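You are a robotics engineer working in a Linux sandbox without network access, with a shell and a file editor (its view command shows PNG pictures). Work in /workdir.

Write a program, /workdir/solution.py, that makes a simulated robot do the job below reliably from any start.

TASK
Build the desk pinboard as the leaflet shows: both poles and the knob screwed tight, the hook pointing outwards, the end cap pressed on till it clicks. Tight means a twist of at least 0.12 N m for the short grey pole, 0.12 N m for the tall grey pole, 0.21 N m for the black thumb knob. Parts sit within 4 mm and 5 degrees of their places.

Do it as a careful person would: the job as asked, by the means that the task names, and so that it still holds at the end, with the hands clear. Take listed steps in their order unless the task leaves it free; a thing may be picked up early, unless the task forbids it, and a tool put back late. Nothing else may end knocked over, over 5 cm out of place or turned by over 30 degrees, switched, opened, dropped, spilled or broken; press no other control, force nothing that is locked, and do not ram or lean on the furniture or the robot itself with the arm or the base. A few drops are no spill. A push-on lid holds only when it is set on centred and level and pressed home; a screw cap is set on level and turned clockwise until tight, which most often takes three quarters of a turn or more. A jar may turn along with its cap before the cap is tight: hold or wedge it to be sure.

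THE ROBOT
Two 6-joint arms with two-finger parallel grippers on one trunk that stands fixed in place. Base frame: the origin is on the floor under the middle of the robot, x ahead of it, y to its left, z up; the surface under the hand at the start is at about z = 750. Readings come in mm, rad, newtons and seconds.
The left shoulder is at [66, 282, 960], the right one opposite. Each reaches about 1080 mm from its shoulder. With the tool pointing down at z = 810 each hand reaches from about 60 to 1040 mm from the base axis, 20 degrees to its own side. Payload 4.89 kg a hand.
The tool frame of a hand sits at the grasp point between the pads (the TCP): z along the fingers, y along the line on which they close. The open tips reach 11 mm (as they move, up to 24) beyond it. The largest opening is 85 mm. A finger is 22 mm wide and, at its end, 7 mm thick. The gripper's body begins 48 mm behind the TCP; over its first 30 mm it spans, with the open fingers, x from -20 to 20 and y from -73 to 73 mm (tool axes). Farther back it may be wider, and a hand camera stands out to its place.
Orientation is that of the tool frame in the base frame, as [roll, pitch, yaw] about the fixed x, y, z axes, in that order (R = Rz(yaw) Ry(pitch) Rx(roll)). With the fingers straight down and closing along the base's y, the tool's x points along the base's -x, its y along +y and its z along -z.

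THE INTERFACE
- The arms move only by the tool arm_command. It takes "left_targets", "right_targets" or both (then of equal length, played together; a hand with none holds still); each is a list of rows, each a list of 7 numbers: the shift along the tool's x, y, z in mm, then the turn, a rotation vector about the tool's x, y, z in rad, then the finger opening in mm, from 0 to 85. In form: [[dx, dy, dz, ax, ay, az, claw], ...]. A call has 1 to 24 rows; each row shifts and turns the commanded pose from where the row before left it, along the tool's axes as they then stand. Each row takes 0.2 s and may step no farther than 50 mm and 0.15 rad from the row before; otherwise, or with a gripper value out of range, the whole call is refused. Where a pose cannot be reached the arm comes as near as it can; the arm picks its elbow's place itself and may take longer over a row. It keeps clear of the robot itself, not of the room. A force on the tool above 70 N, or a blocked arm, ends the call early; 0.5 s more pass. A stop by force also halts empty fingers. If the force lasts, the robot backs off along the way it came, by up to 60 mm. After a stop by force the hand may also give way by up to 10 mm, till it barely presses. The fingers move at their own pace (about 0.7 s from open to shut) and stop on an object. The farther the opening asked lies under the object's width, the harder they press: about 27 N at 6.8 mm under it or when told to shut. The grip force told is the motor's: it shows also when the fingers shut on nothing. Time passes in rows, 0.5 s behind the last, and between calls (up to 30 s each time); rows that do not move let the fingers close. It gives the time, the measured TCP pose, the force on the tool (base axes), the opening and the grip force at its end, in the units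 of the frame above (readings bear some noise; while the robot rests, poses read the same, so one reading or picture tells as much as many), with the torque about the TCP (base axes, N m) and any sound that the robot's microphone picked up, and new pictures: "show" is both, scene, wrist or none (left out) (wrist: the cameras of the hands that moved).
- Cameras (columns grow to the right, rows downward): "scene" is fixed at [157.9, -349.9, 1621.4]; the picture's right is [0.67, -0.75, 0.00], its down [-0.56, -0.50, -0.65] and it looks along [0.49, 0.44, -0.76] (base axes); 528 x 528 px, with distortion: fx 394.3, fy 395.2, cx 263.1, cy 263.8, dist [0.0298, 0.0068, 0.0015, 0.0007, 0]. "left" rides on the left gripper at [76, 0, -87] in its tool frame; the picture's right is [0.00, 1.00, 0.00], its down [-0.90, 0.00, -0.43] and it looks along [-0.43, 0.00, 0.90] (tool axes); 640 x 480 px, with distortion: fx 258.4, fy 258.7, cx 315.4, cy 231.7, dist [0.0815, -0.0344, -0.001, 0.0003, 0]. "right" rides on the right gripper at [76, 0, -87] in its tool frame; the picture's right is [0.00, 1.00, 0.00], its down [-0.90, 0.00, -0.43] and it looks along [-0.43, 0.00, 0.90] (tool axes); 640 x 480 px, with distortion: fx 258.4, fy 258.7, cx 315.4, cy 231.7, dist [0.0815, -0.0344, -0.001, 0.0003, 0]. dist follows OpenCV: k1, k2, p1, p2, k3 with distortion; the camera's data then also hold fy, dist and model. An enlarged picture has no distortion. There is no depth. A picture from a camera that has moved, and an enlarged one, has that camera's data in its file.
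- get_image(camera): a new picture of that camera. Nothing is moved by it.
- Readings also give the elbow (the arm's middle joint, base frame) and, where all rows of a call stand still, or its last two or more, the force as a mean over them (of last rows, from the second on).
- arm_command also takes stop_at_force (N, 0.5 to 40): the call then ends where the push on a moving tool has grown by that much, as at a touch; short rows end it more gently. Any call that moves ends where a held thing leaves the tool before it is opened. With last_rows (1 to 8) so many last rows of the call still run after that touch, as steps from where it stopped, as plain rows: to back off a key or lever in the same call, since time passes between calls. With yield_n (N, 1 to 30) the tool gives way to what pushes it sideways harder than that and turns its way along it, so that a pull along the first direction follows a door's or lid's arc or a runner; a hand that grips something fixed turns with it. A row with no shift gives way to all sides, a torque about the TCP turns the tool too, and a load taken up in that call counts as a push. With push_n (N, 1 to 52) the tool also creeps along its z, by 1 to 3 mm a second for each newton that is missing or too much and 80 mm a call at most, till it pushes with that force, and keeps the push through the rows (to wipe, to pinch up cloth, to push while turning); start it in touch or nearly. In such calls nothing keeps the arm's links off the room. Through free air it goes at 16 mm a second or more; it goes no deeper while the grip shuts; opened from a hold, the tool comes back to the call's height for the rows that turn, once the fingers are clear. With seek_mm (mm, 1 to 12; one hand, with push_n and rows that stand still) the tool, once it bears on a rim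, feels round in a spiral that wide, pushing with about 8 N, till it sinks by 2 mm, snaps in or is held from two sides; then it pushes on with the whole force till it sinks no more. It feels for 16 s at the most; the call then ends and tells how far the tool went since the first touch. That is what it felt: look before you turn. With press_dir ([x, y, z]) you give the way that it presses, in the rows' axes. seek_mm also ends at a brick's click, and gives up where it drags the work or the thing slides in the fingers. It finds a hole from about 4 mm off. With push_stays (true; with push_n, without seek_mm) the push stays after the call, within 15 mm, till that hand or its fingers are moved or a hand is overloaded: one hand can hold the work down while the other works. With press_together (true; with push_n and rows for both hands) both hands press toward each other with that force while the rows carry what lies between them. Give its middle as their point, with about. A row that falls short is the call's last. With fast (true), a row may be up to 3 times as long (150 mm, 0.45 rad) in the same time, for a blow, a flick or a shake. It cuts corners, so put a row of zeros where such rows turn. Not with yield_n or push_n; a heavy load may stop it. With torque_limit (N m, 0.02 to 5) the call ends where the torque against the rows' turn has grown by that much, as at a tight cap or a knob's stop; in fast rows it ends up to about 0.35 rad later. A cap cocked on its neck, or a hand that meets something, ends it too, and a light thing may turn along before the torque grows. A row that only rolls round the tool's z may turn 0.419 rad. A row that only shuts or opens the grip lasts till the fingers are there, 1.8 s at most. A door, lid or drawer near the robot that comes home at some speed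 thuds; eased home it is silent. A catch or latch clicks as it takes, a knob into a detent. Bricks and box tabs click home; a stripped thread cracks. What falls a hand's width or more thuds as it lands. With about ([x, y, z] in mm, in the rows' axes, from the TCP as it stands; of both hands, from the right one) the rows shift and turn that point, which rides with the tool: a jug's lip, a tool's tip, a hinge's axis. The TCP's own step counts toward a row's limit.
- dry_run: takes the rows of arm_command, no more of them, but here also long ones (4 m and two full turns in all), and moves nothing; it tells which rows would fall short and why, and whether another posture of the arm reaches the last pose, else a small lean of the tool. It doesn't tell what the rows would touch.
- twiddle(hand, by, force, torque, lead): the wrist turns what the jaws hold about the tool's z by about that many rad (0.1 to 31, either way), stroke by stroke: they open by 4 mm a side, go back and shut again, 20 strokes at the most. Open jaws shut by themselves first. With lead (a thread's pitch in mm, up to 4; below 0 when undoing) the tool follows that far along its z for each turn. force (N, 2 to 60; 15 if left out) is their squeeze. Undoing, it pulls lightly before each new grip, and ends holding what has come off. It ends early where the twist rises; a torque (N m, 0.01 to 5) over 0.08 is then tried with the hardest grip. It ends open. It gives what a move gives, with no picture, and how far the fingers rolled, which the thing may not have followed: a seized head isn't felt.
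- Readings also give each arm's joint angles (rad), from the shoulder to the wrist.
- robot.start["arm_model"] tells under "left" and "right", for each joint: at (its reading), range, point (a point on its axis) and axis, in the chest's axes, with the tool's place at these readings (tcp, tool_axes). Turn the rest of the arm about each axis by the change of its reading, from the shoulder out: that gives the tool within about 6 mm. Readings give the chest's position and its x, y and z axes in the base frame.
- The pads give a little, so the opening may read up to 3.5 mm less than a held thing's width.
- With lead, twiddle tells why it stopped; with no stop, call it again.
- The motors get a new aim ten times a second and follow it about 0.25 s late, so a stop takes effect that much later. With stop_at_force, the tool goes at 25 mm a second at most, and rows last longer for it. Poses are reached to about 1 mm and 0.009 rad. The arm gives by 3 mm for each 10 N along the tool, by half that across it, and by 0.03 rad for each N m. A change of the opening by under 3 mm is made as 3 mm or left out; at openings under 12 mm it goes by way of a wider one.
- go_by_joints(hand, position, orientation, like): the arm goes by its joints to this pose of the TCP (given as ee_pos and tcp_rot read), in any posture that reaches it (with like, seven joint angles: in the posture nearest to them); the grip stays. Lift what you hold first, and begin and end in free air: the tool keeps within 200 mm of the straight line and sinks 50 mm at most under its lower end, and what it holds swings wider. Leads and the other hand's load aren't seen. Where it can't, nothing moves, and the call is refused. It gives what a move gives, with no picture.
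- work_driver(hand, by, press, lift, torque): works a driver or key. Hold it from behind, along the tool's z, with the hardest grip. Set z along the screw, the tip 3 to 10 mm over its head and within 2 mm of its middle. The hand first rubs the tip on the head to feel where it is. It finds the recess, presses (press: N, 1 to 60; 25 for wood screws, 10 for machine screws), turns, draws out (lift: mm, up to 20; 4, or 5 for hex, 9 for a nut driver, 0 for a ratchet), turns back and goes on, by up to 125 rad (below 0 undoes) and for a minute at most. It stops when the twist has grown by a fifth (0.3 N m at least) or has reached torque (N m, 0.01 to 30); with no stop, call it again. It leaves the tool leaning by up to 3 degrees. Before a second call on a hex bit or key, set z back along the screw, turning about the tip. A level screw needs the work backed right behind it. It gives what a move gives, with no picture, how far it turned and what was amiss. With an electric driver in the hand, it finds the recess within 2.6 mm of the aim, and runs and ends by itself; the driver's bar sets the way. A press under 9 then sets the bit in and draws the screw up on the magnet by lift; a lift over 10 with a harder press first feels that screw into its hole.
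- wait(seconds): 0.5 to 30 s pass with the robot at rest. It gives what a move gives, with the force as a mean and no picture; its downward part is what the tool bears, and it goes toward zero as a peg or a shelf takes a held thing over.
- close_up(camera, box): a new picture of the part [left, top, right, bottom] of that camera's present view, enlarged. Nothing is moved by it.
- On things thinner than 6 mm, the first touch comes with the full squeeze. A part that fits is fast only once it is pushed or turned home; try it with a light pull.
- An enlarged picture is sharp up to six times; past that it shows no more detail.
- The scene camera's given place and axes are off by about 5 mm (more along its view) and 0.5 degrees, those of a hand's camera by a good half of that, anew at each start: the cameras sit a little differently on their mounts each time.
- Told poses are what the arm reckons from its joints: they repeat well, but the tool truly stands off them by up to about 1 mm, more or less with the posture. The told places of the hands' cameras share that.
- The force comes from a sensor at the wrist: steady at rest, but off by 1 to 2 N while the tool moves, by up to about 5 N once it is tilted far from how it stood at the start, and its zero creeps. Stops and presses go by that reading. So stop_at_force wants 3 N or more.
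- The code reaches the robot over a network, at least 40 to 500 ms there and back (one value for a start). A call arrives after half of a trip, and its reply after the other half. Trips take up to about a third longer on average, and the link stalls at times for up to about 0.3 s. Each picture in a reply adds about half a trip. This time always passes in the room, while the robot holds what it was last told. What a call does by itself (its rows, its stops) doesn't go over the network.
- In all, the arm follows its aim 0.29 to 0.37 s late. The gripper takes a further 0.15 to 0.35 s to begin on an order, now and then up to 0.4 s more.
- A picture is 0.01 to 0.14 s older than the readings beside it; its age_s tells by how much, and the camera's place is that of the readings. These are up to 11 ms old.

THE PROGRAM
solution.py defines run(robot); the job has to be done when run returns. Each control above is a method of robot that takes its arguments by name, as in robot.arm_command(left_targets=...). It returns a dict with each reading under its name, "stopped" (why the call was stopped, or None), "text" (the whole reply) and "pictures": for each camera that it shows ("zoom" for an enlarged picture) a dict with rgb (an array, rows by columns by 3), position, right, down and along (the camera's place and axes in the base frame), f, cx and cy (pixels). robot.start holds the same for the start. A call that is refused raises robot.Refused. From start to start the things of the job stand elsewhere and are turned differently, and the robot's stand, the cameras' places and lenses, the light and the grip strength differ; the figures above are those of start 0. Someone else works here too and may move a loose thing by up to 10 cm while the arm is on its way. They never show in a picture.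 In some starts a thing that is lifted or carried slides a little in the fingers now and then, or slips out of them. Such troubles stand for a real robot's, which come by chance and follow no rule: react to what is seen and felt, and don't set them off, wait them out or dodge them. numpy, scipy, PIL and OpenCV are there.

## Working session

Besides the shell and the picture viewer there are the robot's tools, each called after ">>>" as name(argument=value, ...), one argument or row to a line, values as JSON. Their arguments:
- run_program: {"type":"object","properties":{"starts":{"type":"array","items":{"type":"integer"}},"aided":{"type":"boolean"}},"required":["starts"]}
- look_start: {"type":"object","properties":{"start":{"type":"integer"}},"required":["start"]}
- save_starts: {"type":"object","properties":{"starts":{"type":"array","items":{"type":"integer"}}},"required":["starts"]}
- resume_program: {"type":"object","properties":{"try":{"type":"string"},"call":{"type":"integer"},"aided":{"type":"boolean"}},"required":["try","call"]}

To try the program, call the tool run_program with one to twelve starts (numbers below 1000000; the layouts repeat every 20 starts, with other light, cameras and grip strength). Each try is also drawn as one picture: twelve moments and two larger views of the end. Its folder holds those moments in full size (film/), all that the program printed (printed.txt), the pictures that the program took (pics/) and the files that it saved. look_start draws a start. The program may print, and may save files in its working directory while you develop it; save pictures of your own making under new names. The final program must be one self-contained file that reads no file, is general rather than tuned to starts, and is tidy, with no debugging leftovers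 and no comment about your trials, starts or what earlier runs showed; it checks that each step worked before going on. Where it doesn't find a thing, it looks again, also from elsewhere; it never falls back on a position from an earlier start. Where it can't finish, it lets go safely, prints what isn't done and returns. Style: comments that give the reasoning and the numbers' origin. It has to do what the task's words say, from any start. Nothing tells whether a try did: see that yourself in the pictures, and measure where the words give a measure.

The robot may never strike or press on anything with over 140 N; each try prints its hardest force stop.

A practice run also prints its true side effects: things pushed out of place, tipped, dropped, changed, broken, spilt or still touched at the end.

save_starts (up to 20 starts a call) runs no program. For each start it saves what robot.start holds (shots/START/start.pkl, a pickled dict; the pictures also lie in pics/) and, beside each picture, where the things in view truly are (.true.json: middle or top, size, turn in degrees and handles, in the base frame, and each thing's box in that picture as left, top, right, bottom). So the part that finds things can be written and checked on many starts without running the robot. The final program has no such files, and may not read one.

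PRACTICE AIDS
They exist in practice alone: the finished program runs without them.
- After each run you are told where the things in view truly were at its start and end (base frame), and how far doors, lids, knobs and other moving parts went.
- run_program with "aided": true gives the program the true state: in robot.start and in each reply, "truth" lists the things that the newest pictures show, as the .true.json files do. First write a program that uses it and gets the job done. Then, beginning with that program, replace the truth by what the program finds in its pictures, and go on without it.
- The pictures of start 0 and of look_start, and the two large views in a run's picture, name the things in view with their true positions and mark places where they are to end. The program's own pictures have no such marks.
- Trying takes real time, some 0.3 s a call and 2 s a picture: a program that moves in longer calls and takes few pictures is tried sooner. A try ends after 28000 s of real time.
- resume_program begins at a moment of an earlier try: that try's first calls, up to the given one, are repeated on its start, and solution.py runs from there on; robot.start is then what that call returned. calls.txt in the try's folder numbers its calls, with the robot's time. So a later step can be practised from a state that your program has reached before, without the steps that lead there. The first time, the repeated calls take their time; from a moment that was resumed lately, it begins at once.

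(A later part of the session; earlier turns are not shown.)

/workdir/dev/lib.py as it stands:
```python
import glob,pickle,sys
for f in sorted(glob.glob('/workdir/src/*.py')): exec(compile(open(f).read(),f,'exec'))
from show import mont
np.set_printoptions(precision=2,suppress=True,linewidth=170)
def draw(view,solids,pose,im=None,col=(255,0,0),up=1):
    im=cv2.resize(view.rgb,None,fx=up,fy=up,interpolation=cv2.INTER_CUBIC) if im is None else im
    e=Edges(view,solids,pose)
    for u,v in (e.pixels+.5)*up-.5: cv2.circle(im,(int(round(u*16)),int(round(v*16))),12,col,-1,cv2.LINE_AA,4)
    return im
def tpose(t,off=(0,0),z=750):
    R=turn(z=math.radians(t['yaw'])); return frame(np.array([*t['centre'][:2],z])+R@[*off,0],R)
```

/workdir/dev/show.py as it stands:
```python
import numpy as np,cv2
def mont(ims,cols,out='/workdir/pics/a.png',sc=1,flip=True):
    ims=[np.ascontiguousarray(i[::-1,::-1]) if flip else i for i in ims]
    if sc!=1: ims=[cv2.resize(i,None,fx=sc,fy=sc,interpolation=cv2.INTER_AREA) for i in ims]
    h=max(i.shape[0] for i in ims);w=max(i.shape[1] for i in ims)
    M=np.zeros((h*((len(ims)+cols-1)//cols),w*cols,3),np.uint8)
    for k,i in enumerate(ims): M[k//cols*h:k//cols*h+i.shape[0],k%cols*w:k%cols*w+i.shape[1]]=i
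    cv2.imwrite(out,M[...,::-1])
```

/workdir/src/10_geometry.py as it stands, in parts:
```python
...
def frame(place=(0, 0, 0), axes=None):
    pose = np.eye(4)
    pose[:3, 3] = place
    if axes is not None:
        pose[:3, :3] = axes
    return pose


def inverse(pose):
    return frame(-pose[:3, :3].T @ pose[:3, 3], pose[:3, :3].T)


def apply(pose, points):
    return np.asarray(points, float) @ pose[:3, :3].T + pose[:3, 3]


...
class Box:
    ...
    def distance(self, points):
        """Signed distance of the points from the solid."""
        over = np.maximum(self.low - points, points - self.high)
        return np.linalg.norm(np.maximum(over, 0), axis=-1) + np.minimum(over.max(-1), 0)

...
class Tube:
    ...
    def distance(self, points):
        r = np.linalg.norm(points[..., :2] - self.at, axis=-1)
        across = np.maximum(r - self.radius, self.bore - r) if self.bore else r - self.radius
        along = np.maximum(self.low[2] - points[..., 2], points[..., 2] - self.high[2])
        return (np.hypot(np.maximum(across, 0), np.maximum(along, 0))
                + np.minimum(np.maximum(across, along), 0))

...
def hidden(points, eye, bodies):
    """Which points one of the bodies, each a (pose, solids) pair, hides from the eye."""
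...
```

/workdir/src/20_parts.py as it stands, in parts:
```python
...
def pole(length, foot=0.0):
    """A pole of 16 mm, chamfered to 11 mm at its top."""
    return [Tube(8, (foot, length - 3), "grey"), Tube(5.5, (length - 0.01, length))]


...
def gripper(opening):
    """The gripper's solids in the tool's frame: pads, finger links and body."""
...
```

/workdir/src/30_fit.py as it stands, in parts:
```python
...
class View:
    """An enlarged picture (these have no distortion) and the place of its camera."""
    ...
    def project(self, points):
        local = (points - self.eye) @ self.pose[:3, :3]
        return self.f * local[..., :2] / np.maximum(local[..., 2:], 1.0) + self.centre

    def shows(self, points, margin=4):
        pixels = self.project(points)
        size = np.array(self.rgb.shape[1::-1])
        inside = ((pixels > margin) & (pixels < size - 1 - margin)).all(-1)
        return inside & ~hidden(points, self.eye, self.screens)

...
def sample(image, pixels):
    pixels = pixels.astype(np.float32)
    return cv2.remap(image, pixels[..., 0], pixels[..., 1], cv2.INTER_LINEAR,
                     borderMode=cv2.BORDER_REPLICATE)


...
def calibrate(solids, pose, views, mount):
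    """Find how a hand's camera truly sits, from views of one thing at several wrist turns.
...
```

View /workdir/pics/a.png

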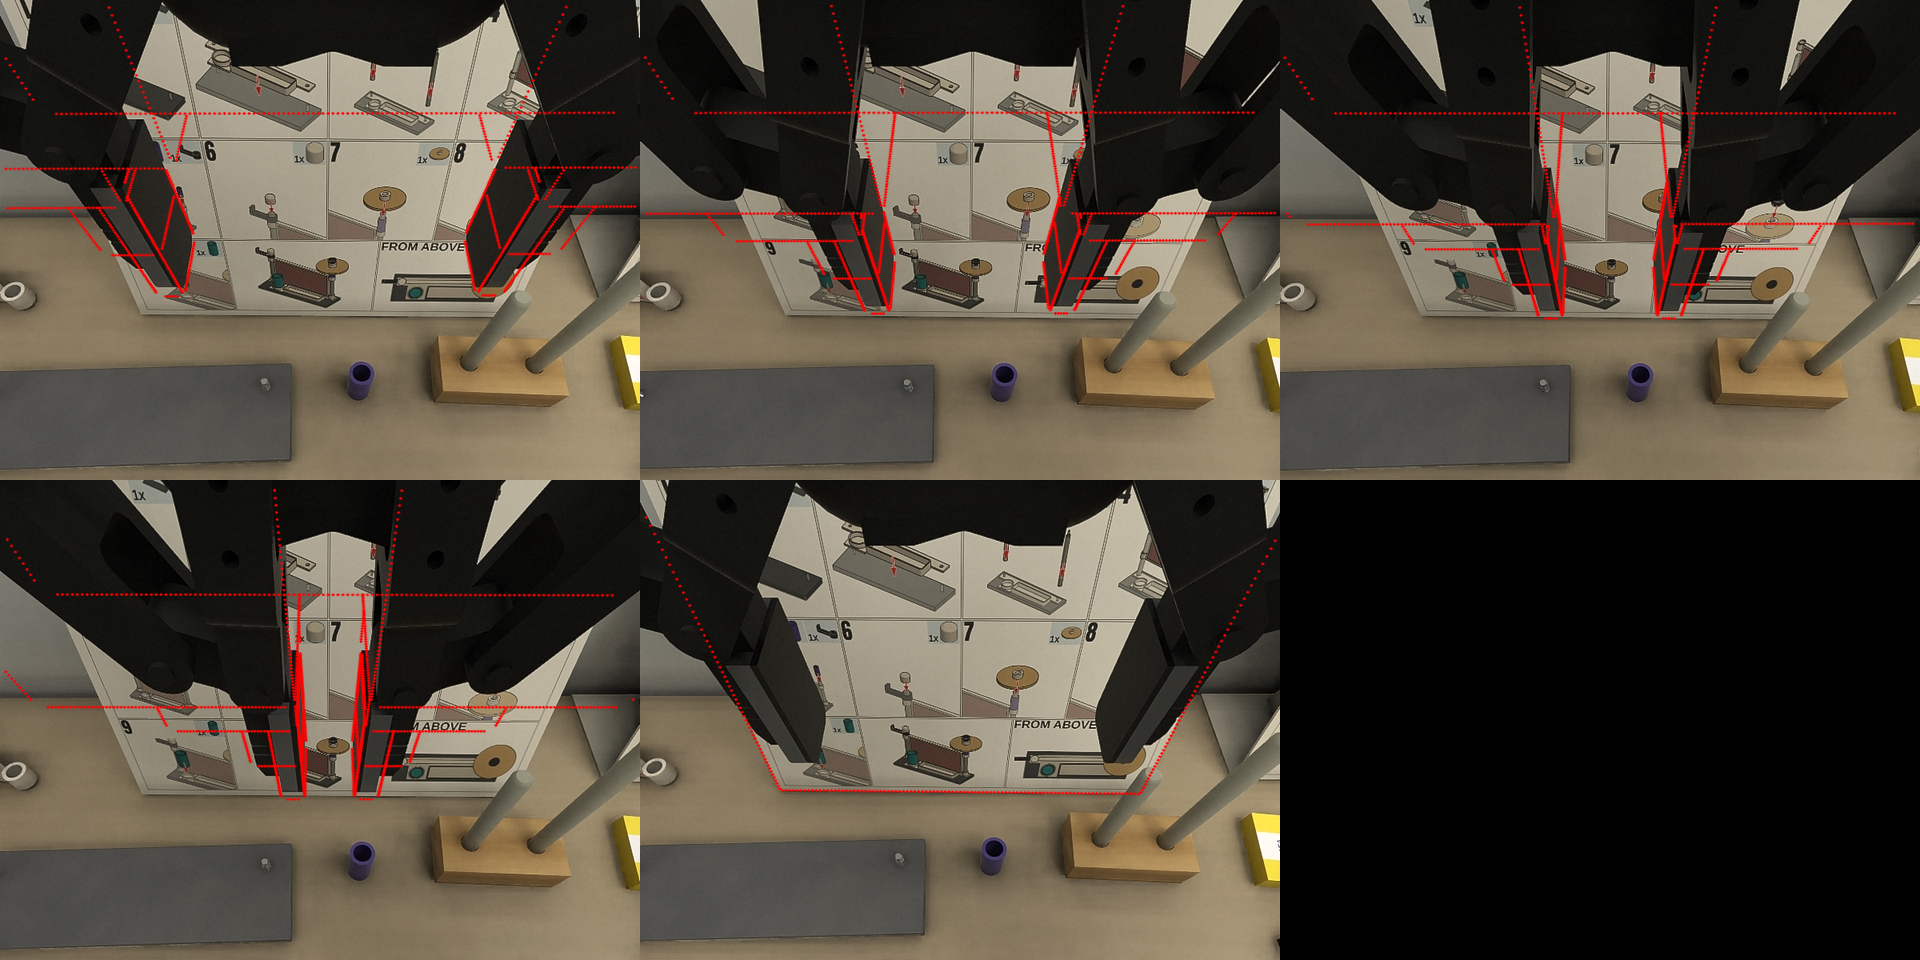

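```bash
cd /workdir/dev; cat > col.py <<'E'
from lib import *
MOD={'pinboard base':(BASE,(0,23.3),750),'pen ledge':(LEDGE,(0,26),750),'short grey pole':(pole(145,32),(0,0),756),'tall grey pole':(pole(187,32),(0,0),756),
'pink felt panel':(PANEL,(0,0),756),'purple spacer':(SPACER,(0,0),750),'headset hook':(HOOK,(23.3,0),750),'cream end cap':(CAP,(0,0),750),'small maple shelf':(SHELF,(0,0),750),
'black thumb knob':(KNOB,(0,0),750),'teal pen cup':(CUP,(0,0),750),'pole block':([Box((-60,60),(-30,30),(0,36),'wood')],(0,0),750),
'board wiper':([Box((-50,50),(-20,20),(15,21),'blue')],(0,0),750),'panel rest':([Box((-74,74),(-26,26),(0,6),'wood')],(0,0),750)}
def load(s):
    D=pickle.load(open(f'../runs/005_start{s}/data.pkl','rb')); T=D['truth']; M={}
    for h in('left','right'): M[h],Q,e=calibrate(LEDGE,tpose(T['pen ledge'],(0,26)),[View(z,np.eye(4)) for z,_ in D['cal'][h]],np.eye(4))
    P={n:tpose(T[n],o,z) for n,(S,o,z) in MOD.items() if n in T}
    return D,M,P
if __name__=='__main__':
  rng=np.random.default_rng(0); out={}
  for s in range(10):
    D,M,P=load(s)
    for h,z in D['survey']:
        v=View(z,M[h]); v.screens=[(v.told@inverse(frame((76,0,-87),np.array([[0,1,0],[-.902,0,-.431],[-.431,0,.902]]).T)),gripper(85))]
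        im=np.log(cv2.GaussianBlur(v.rgb.astype(np.float32),(0,0),1)+8)
        F=np.dstack([im[...,1],im[...,0]-im[...,1],im[...,2]-im[...,1]])
        w=np.array(D['truth']['board wiper']['centre'])
        G=np.c_[rng.uniform(w[0]-100,w[0]+210,3000),rng.uniform(w[1]+40,w[1]+1050,3000),np.full(3000,750)]
        bodies=[(P[n],MOD[n][0]) for n in P]
        G=G[v.shows(G)&~hidden(G,v.eye,bodies)]
        if len(G)<50: continue
        tab=sample(F,v.project(G)[None])[0]; ref=np.median(tab,0)
        out.setdefault('table',[]).append(tab[:300]-ref); out.setdefault('ref',[]).append(ref[None])
        for n in P:
            for so in MOD[n][0]:
                if not so.colour: continue
                Q=rng.uniform(so.low,so.high,(600,3)); Q=Q[so.distance(Q)<-1.2]; Q=apply(P[n],Q)
                if not len(Q): continue
                Q=Q[v.shows(Q)&~hidden(Q,v.eye,[(P[m],MOD[m][0]) for m in P if m!=n])]
                if len(Q)<10: continue
                near=np.argsort(np.linalg.norm(G-Q.mean(0),axis=1))[:60]
                r=ref.copy(); r[0]=np.median(tab[near,0])
                out.setdefault(n+' '+so.colour,[]).append(sample(F,v.project(Q[:100])[None])[0]-r)
  for k,v in out.items():
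    a=np.vstack(v); m=np.array([np.median(x,0) for x in v])
    print(f'{k:26s}',*[f'{c}{np.percentile(a[:,i],[3,25,50,75,97])}' for i,c in enumerate('Lab')])
E
python3 col.py
```

```text
table                      L[-0.35 -0.1   0.    0.08  0.2 ] a[-0.02 -0.01 -0.    0.01  0.02] b[-0.02 -0.01  0.    0.01  0.03]
ref                        L[4.57 4.75 4.87 5.06 5.23] a[0.06 0.09 0.11 0.14 0.16] b[-0.23 -0.22 -0.19 -0.17 -0.12]
pinboard base slate        L[-0.41 -0.32 -0.27 -0.2  -0.09] a[-0.1  -0.09 -0.09 -0.08 -0.07] b[0.15 0.17 0.17 0.18 0.19]
pen ledge cream            L[-0.21  0.2   0.31  0.37  0.46] a[-0.14 -0.06 -0.06 -0.05 -0.03] b[0.08 0.1  0.11 0.12 0.14]
pink felt panel cream      L[-0.52 -0.2   0.07  0.27  0.51] a[-0.07 -0.06 -0.05 -0.02  0.26] b[0.05 0.07 0.09 0.11 0.12]
headset hook black         L[-1.52 -1.1  -0.93 -0.82 -0.61] a[-0.09 -0.07 -0.05 -0.03  0.01] b[0.01 0.09 0.12 0.15 0.17]
small maple shelf wood     L[-0.11  0.15  0.2   0.26  0.37] a[-0.05  0.05  0.06  0.07  0.09] b[-0.19 -0.16 -0.13 -0.11  0.09]
small maple shelf cream    L[-0.14  0.36  0.43  0.46  0.52] a[-0.11 -0.07 -0.06 -0.05  0.01] b[0.01 0.1  0.11 0.12 0.13]
teal pen cup teal          L[-1.17 -0.51 -0.29 -0.11  0.07] a[-1.52 -0.88 -0.67 -0.45 -0.2 ] b[0.04 0.09 0.12 0.16 0.19]
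panel rest wood            L[-1.12 -0.43 -0.29 -0.19 -0.06] a[0.1  0.13 0.14 0.15 0.17] b[-0.25 -0.2  -0.19 -0.17 -0.05]
short grey pole grey       L[-0.45 -0.32 -0.15  0.01  0.24] a[-0.08 -0.07 -0.06 -0.03  0.02] b[-0.05  0.01  0.04  0.06  0.09]
tall grey pole grey        L[-0.55 -0.44 -0.28 -0.14  0.06] a[-0.09 -0.07 -0.06 -0.04  0.02] b[-0.05  0.01  0.04  0.06  0.11]
purple spacer purple       L[-1.85 -0.94 -0.69 -0.44 -0.16] a[-0.04  0.02  0.04  0.06  0.09] b[0.14 0.4  0.51 0.62 0.88]
cream end cap cream        L[-0.29  0.28  0.37  0.42  0.5 ] a[-0.15 -0.07 -0.06 -0.05 -0.01] b[0.04 0.1  0.11 0.12 0.15]
black thumb knob black     L[-1.11 -0.94 -0.76 -0.55 -0.36] a[-0.1  -0.08 -0.08 -0.07 -0.02] b[0.05 0.15 0.16 0.16 0.18]
pole block wood            L[-0.63 -0.06  0.05  0.15  0.26] a[0.06 0.08 0.1  0.11 0.16] b[-0.27 -0.2  -0.17 -0.14 -0.1 ]
board wiper blue           L[-0.39 -0.3  -0.25 -0.2  -0.12] a[-0.53 -0.46 -0.41 -0.36 -0.32] b[0.58 0.63 0.68 0.72 0.76]
```

```bash
cd /workdir && ls && cat src/10_geometry.py src/20_parts.py
```

```text
dev
pics
runs
shots
solution.py
src
start0
tab.py
import math
from collections import namedtuple

import cv2
import numpy as np
from scipy.spatial.transform import Rotation

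# ======================================================================================
# Frames. Lengths are in mm, angles in rad; a pose is a 4 x 4 matrix.
# ======================================================================================

UP = np.array([0.0, 0.0, 1.0])
DOWN = np.diag([-1.0, 1.0, -1.0])   # tool: fingers down, camera on the robot's side
TABLE = 750.0                       # height of the desk top, from the task


def turn(x=0.0, y=0.0, z=0.0):
    """The rotation matrix of the rotation vector (x, y, z)."""
    return cv2.Rodrigues(np.array([x, y, z], float))[0]


def frame(place=(0, 0, 0), axes=None):
    pose = np.eye(4)
    pose[:3, 3] = place
    if axes is not None:
        pose[:3, :3] = axes
    return pose


def inverse(pose):
    return frame(-pose[:3, :3].T @ pose[:3, 3], pose[:3, :3].T)


def apply(pose, points):
    return np.asarray(points, float) @ pose[:3, :3].T + pose[:3, 3]


def shifted(pose, by):
    return frame(by) @ pose


def twist(step):
    """The pose that shifts by step[:3] and turns by step[3:]."""
    return frame(step[:3], turn(*step[3:]))


def rotvec(axes):
    return Rotation.from_matrix(axes).as_rotvec()


def heading(pose):
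    return math.atan2(pose[1, 0], pose[0, 0])


def unit(vector):
    return vector / np.linalg.norm(vector, axis=-1, keepdims=True)


def wrap(angle):
    return (angle + math.pi) % (2 * math.pi) - math.pi


# ======================================================================================
# Solids: every thing is a few boxes and upright tubes in a frame of its own.
# ======================================================================================

class Box:
    def __init__(self, xs, ys, zs, colour=None, edges=True):
        self.low, self.high = np.sort(np.array([xs, ys, zs], float), axis=1).T
        self.colour, self.edges = colour, edges

    def distance(self, points):
        """Signed distance of the points from the solid."""
        over = np.maximum(self.low - points, points - self.high)
        return np.linalg.norm(np.maximum(over, 0), axis=-1) + np.minimum(over.max(-1), 0)

    def blocks(self, points, rays):
        """Whether the solid lies on the way from each point to point + ray."""
        rays = np.where(np.abs(rays) < 1e-9, 1e-9, rays)
        a, b = (self.low - points) / rays, (self.high - points) / rays
        return np.maximum(np.minimum(a, b).max(-1), 0) < np.minimum(np.maximum(a, b).min(-1), 1)

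    def outline(self, eye, step):
        """Points on the edges that may show in a picture, each with the edge's direction."""
        for axis in range(3):
            i, j = (axis + 1) % 3, (axis + 2) % 3
            for a in (self.low[i], self.high[i]):
                for b in (self.low[j], self.high[j]):
                    start, end = self.low.copy(), self.high.copy()
                    start[i] = end[i] = a
                    start[j] = end[j] = b
                    yield line_points(start, end, step)


class Tube:
    def __init__(self, radius, zs, colour=None, bore=0.0, at=(0, 0), edges=True):
        self.radius, self.bore, self.at = radius, bore, np.array(at, float)
        self.low = np.array([*(self.at - radius), zs[0]])
        self.high = np.array([*(self.at + radius), zs[1]])
        self.colour, self.edges = colour, edges

    def distance(self, points):
        r = np.linalg.norm(points[..., :2] - self.at, axis=-1)
        across = np.maximum(r - self.radius, self.bore - r) if self.bore else r - self.radius
        along = np.maximum(self.low[2] - points[..., 2], points[..., 2] - self.high[2])
        return (np.hypot(np.maximum(across, 0), np.maximum(along, 0))
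                + np.minimum(np.maximum(across, along), 0))

    def blocks(self, points, rays):
        start, way = points[:, :2] - self.at, rays[:, :2]
        square = (way ** 2).sum(-1) + 1e-12
        nearest = -(start * way).sum(-1) / square
        miss = (start ** 2).sum(-1) - nearest ** 2 * square
        half, half_bore = (np.sqrt(np.maximum(r * r - miss, 0) / square)
                           for r in (self.radius, self.bore))
        rise = np.where(np.abs(rays[:, 2]) < 1e-9, 1e-9, rays[:, 2])
        a, b = (self.low[2] - points[:, 2]) / rise, (self.high[2] - points[:, 2]) / rise
        first = np.maximum(np.maximum(np.minimum(a, b), nearest - half), 0)
        last = np.minimum(np.minimum(np.maximum(a, b), nearest + half), 1)
        through_bore = (first >= nearest - half_bore) & (last <= nearest + half_bore)
        return (first < last) & ~through_bore

    def outline(self, eye, step):
        for radius in filter(None, (self.radius, self.bore)):
            count = max(12, int(2 * math.pi * radius / step))
            angle = np.arange(count) * 2 * math.pi / count
            out = np.c_[np.cos(angle), np.sin(angle), np.zeros(count)]
            for z in (self.low[2], self.high[2]):
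                yield out * radius + [*self.at, z], np.cross(UP, out)
        to_eye = eye[:2] - self.at
        if np.linalg.norm(to_eye) > 1.5 * self.radius:
            for side in (-1, 1):
                angle = (math.atan2(to_eye[1], to_eye[0])
                         + side * math.acos(self.radius / np.linalg.norm(to_eye)))
                x, y = self.at + self.radius * np.array([math.cos(angle), math.sin(angle)])
                yield line_points(np.array([x, y, self.low[2]]),
                                  np.array([x, y, self.high[2]]), step)


def line_points(start, end, step):
    """Points along a line, none within 2 mm of its ends, where corners are rounded."""
    length = np.linalg.norm(end - start)
    along = np.linspace(2, length - 2, int(max(length - 4, 0) / step))
    way = (end - start) / max(length, 1e-9)
    return start + along[:, None] * way, np.tile(way, (len(along), 1))


def hidden(points, eye, bodies):
    """Which points one of the bodies, each a (pose, solids) pair, hides from the eye."""
    rays = eye - points
    points = points + 0.4 * unit(rays)   # off the surface that they lie on
    result = np.zeros(len(points), bool)
    for pose, solids in bodies:
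        local, local_rays = apply(inverse(pose), points), rays @ pose[:3, :3]
        for solid in solids:
            result |= solid.blocks(local, local_rays)
    return result


# ======================================================================================
# The kit, as measured in calibrated close-ups. The base's frame is the pinboard's: its
# origin lies on the desk midway between the studs, x runs from the short pole to the tall
# one and y to the back. The other parts have their origin under their holes.
# ======================================================================================

STUD = 135.0   # half the distance between the studs


def stud(x, foot, top):
    """An M6 stud with its chamfered end."""
    return [Tube(3, (foot, top - 0.6), at=(x, 0)), Tube(2.4, (top - 0.01, top), at=(x, 0))]


def pole(length, foot=0.0):
    """A pole of 16 mm, chamfered to 11 mm at its top."""
    return [Tube(8, (foot, length - 3), "grey"), Tube(5.5, (length - 0.01, length))]


BASE = [Box((-159.7, 159.7), (-73, 26.4), (0.5, 13.6), "slate"),
        *stud(-STUD, 14, 31), *stud(STUD, 14, 31)]
LEDGE = [Box((-150, 150), (-14.9, 14.9), (0, 3.9), "cream"),
         Tube(4, (3.99, 4), at=(-STUD, 0)), Tube(5, (3.99, 4), at=(STUD, 0)),
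         Box((-116, -55), (-67.2, -14.9), (0, 3.9), "cream"),
         Tube(24, (4, 14), "cream", bore=21, at=(-88, -41)),
         Box((-54.8, 114.8), (-62.9, -15.3), (0, 19.6), "cream")]
SHORT_POLE = pole(145)
TALL_POLE = pole(187.5) + stud(0, 187.5, 201.5)
PANEL = [Box((-120, 120), (-5.8, 5.8), (0, 119.8), "cream"),
         *(Tube(12.5, zs, "cream", bore=8.7, at=(x, 0))
           for x in (-STUD, STUD) for zs in ((0, 18), (102, 120)))]
SPACER = [Tube(12, (0, 45.2), "purple", bore=8.7)]
HOOK = [Tube(13.5, (0, 15), "black", bore=8.7),
        Box((-59.7, -12), (-6.3, 6.3), (0.5, 7.1), "black"),
        Box((-59.7, -53.8), (-6.3, 6.3), (7.1, 21.1), "black")]
CAP = [Tube(11.9, (0, 16.8), "cream"), Tube(8, (16.8, 19.5), "cream", edges=False)]
SHELF = [Tube(60, (0, 8), "wood", bore=8.7), Tube(15, (8, 23), "cream", bore=8.7)]
KNOB = [Tube(15.7, (6, 18), "black"), Tube(11, (0, 6), "black", edges=False),
        Tube(9, (18, 20.5), "black", edges=False)]
CUP = [Tube(20, (2, 62), "teal", bore=17), Tube(17, (0, 3), "teal", edges=False)]


def tip_reach(opening):
    """How far the finger tips stand beyond the TCP: 24 mm when shut, 11 mm when open.

    The fingers swing on links of 57 mm, which stand straight at an opening of 12 mm.
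    """
    return 24.2 - 57 + math.sqrt(57 ** 2 - (opening / 2 - 6) ** 2)


def gripper(opening):
    """The gripper's solids in the tool's frame: pads, finger links and body."""
    half, tip = opening / 2, tip_reach(opening)
    solids = [Tube(39, (-150, -72)), Box((-20, 20), (-42, 42), (-78, -48))]
    for side in (-1, 1):
        solids += [Box((-11, 11), (side * half, side * (half + 7.5)), (tip - 38, tip)),
                   Box((-11, 11), (side * half, side * (half + 14)), (tip - 38, tip - 18)),
                   Box((-14, 14), (side * half, side * (half + 30)), (tip - 54, tip - 36)),
                   Box((-20, 20), (side * min(half, 0.55 * half + 3), side * (0.45 * half + 54)),
                       (-78, tip - 50))]
    return solids
```

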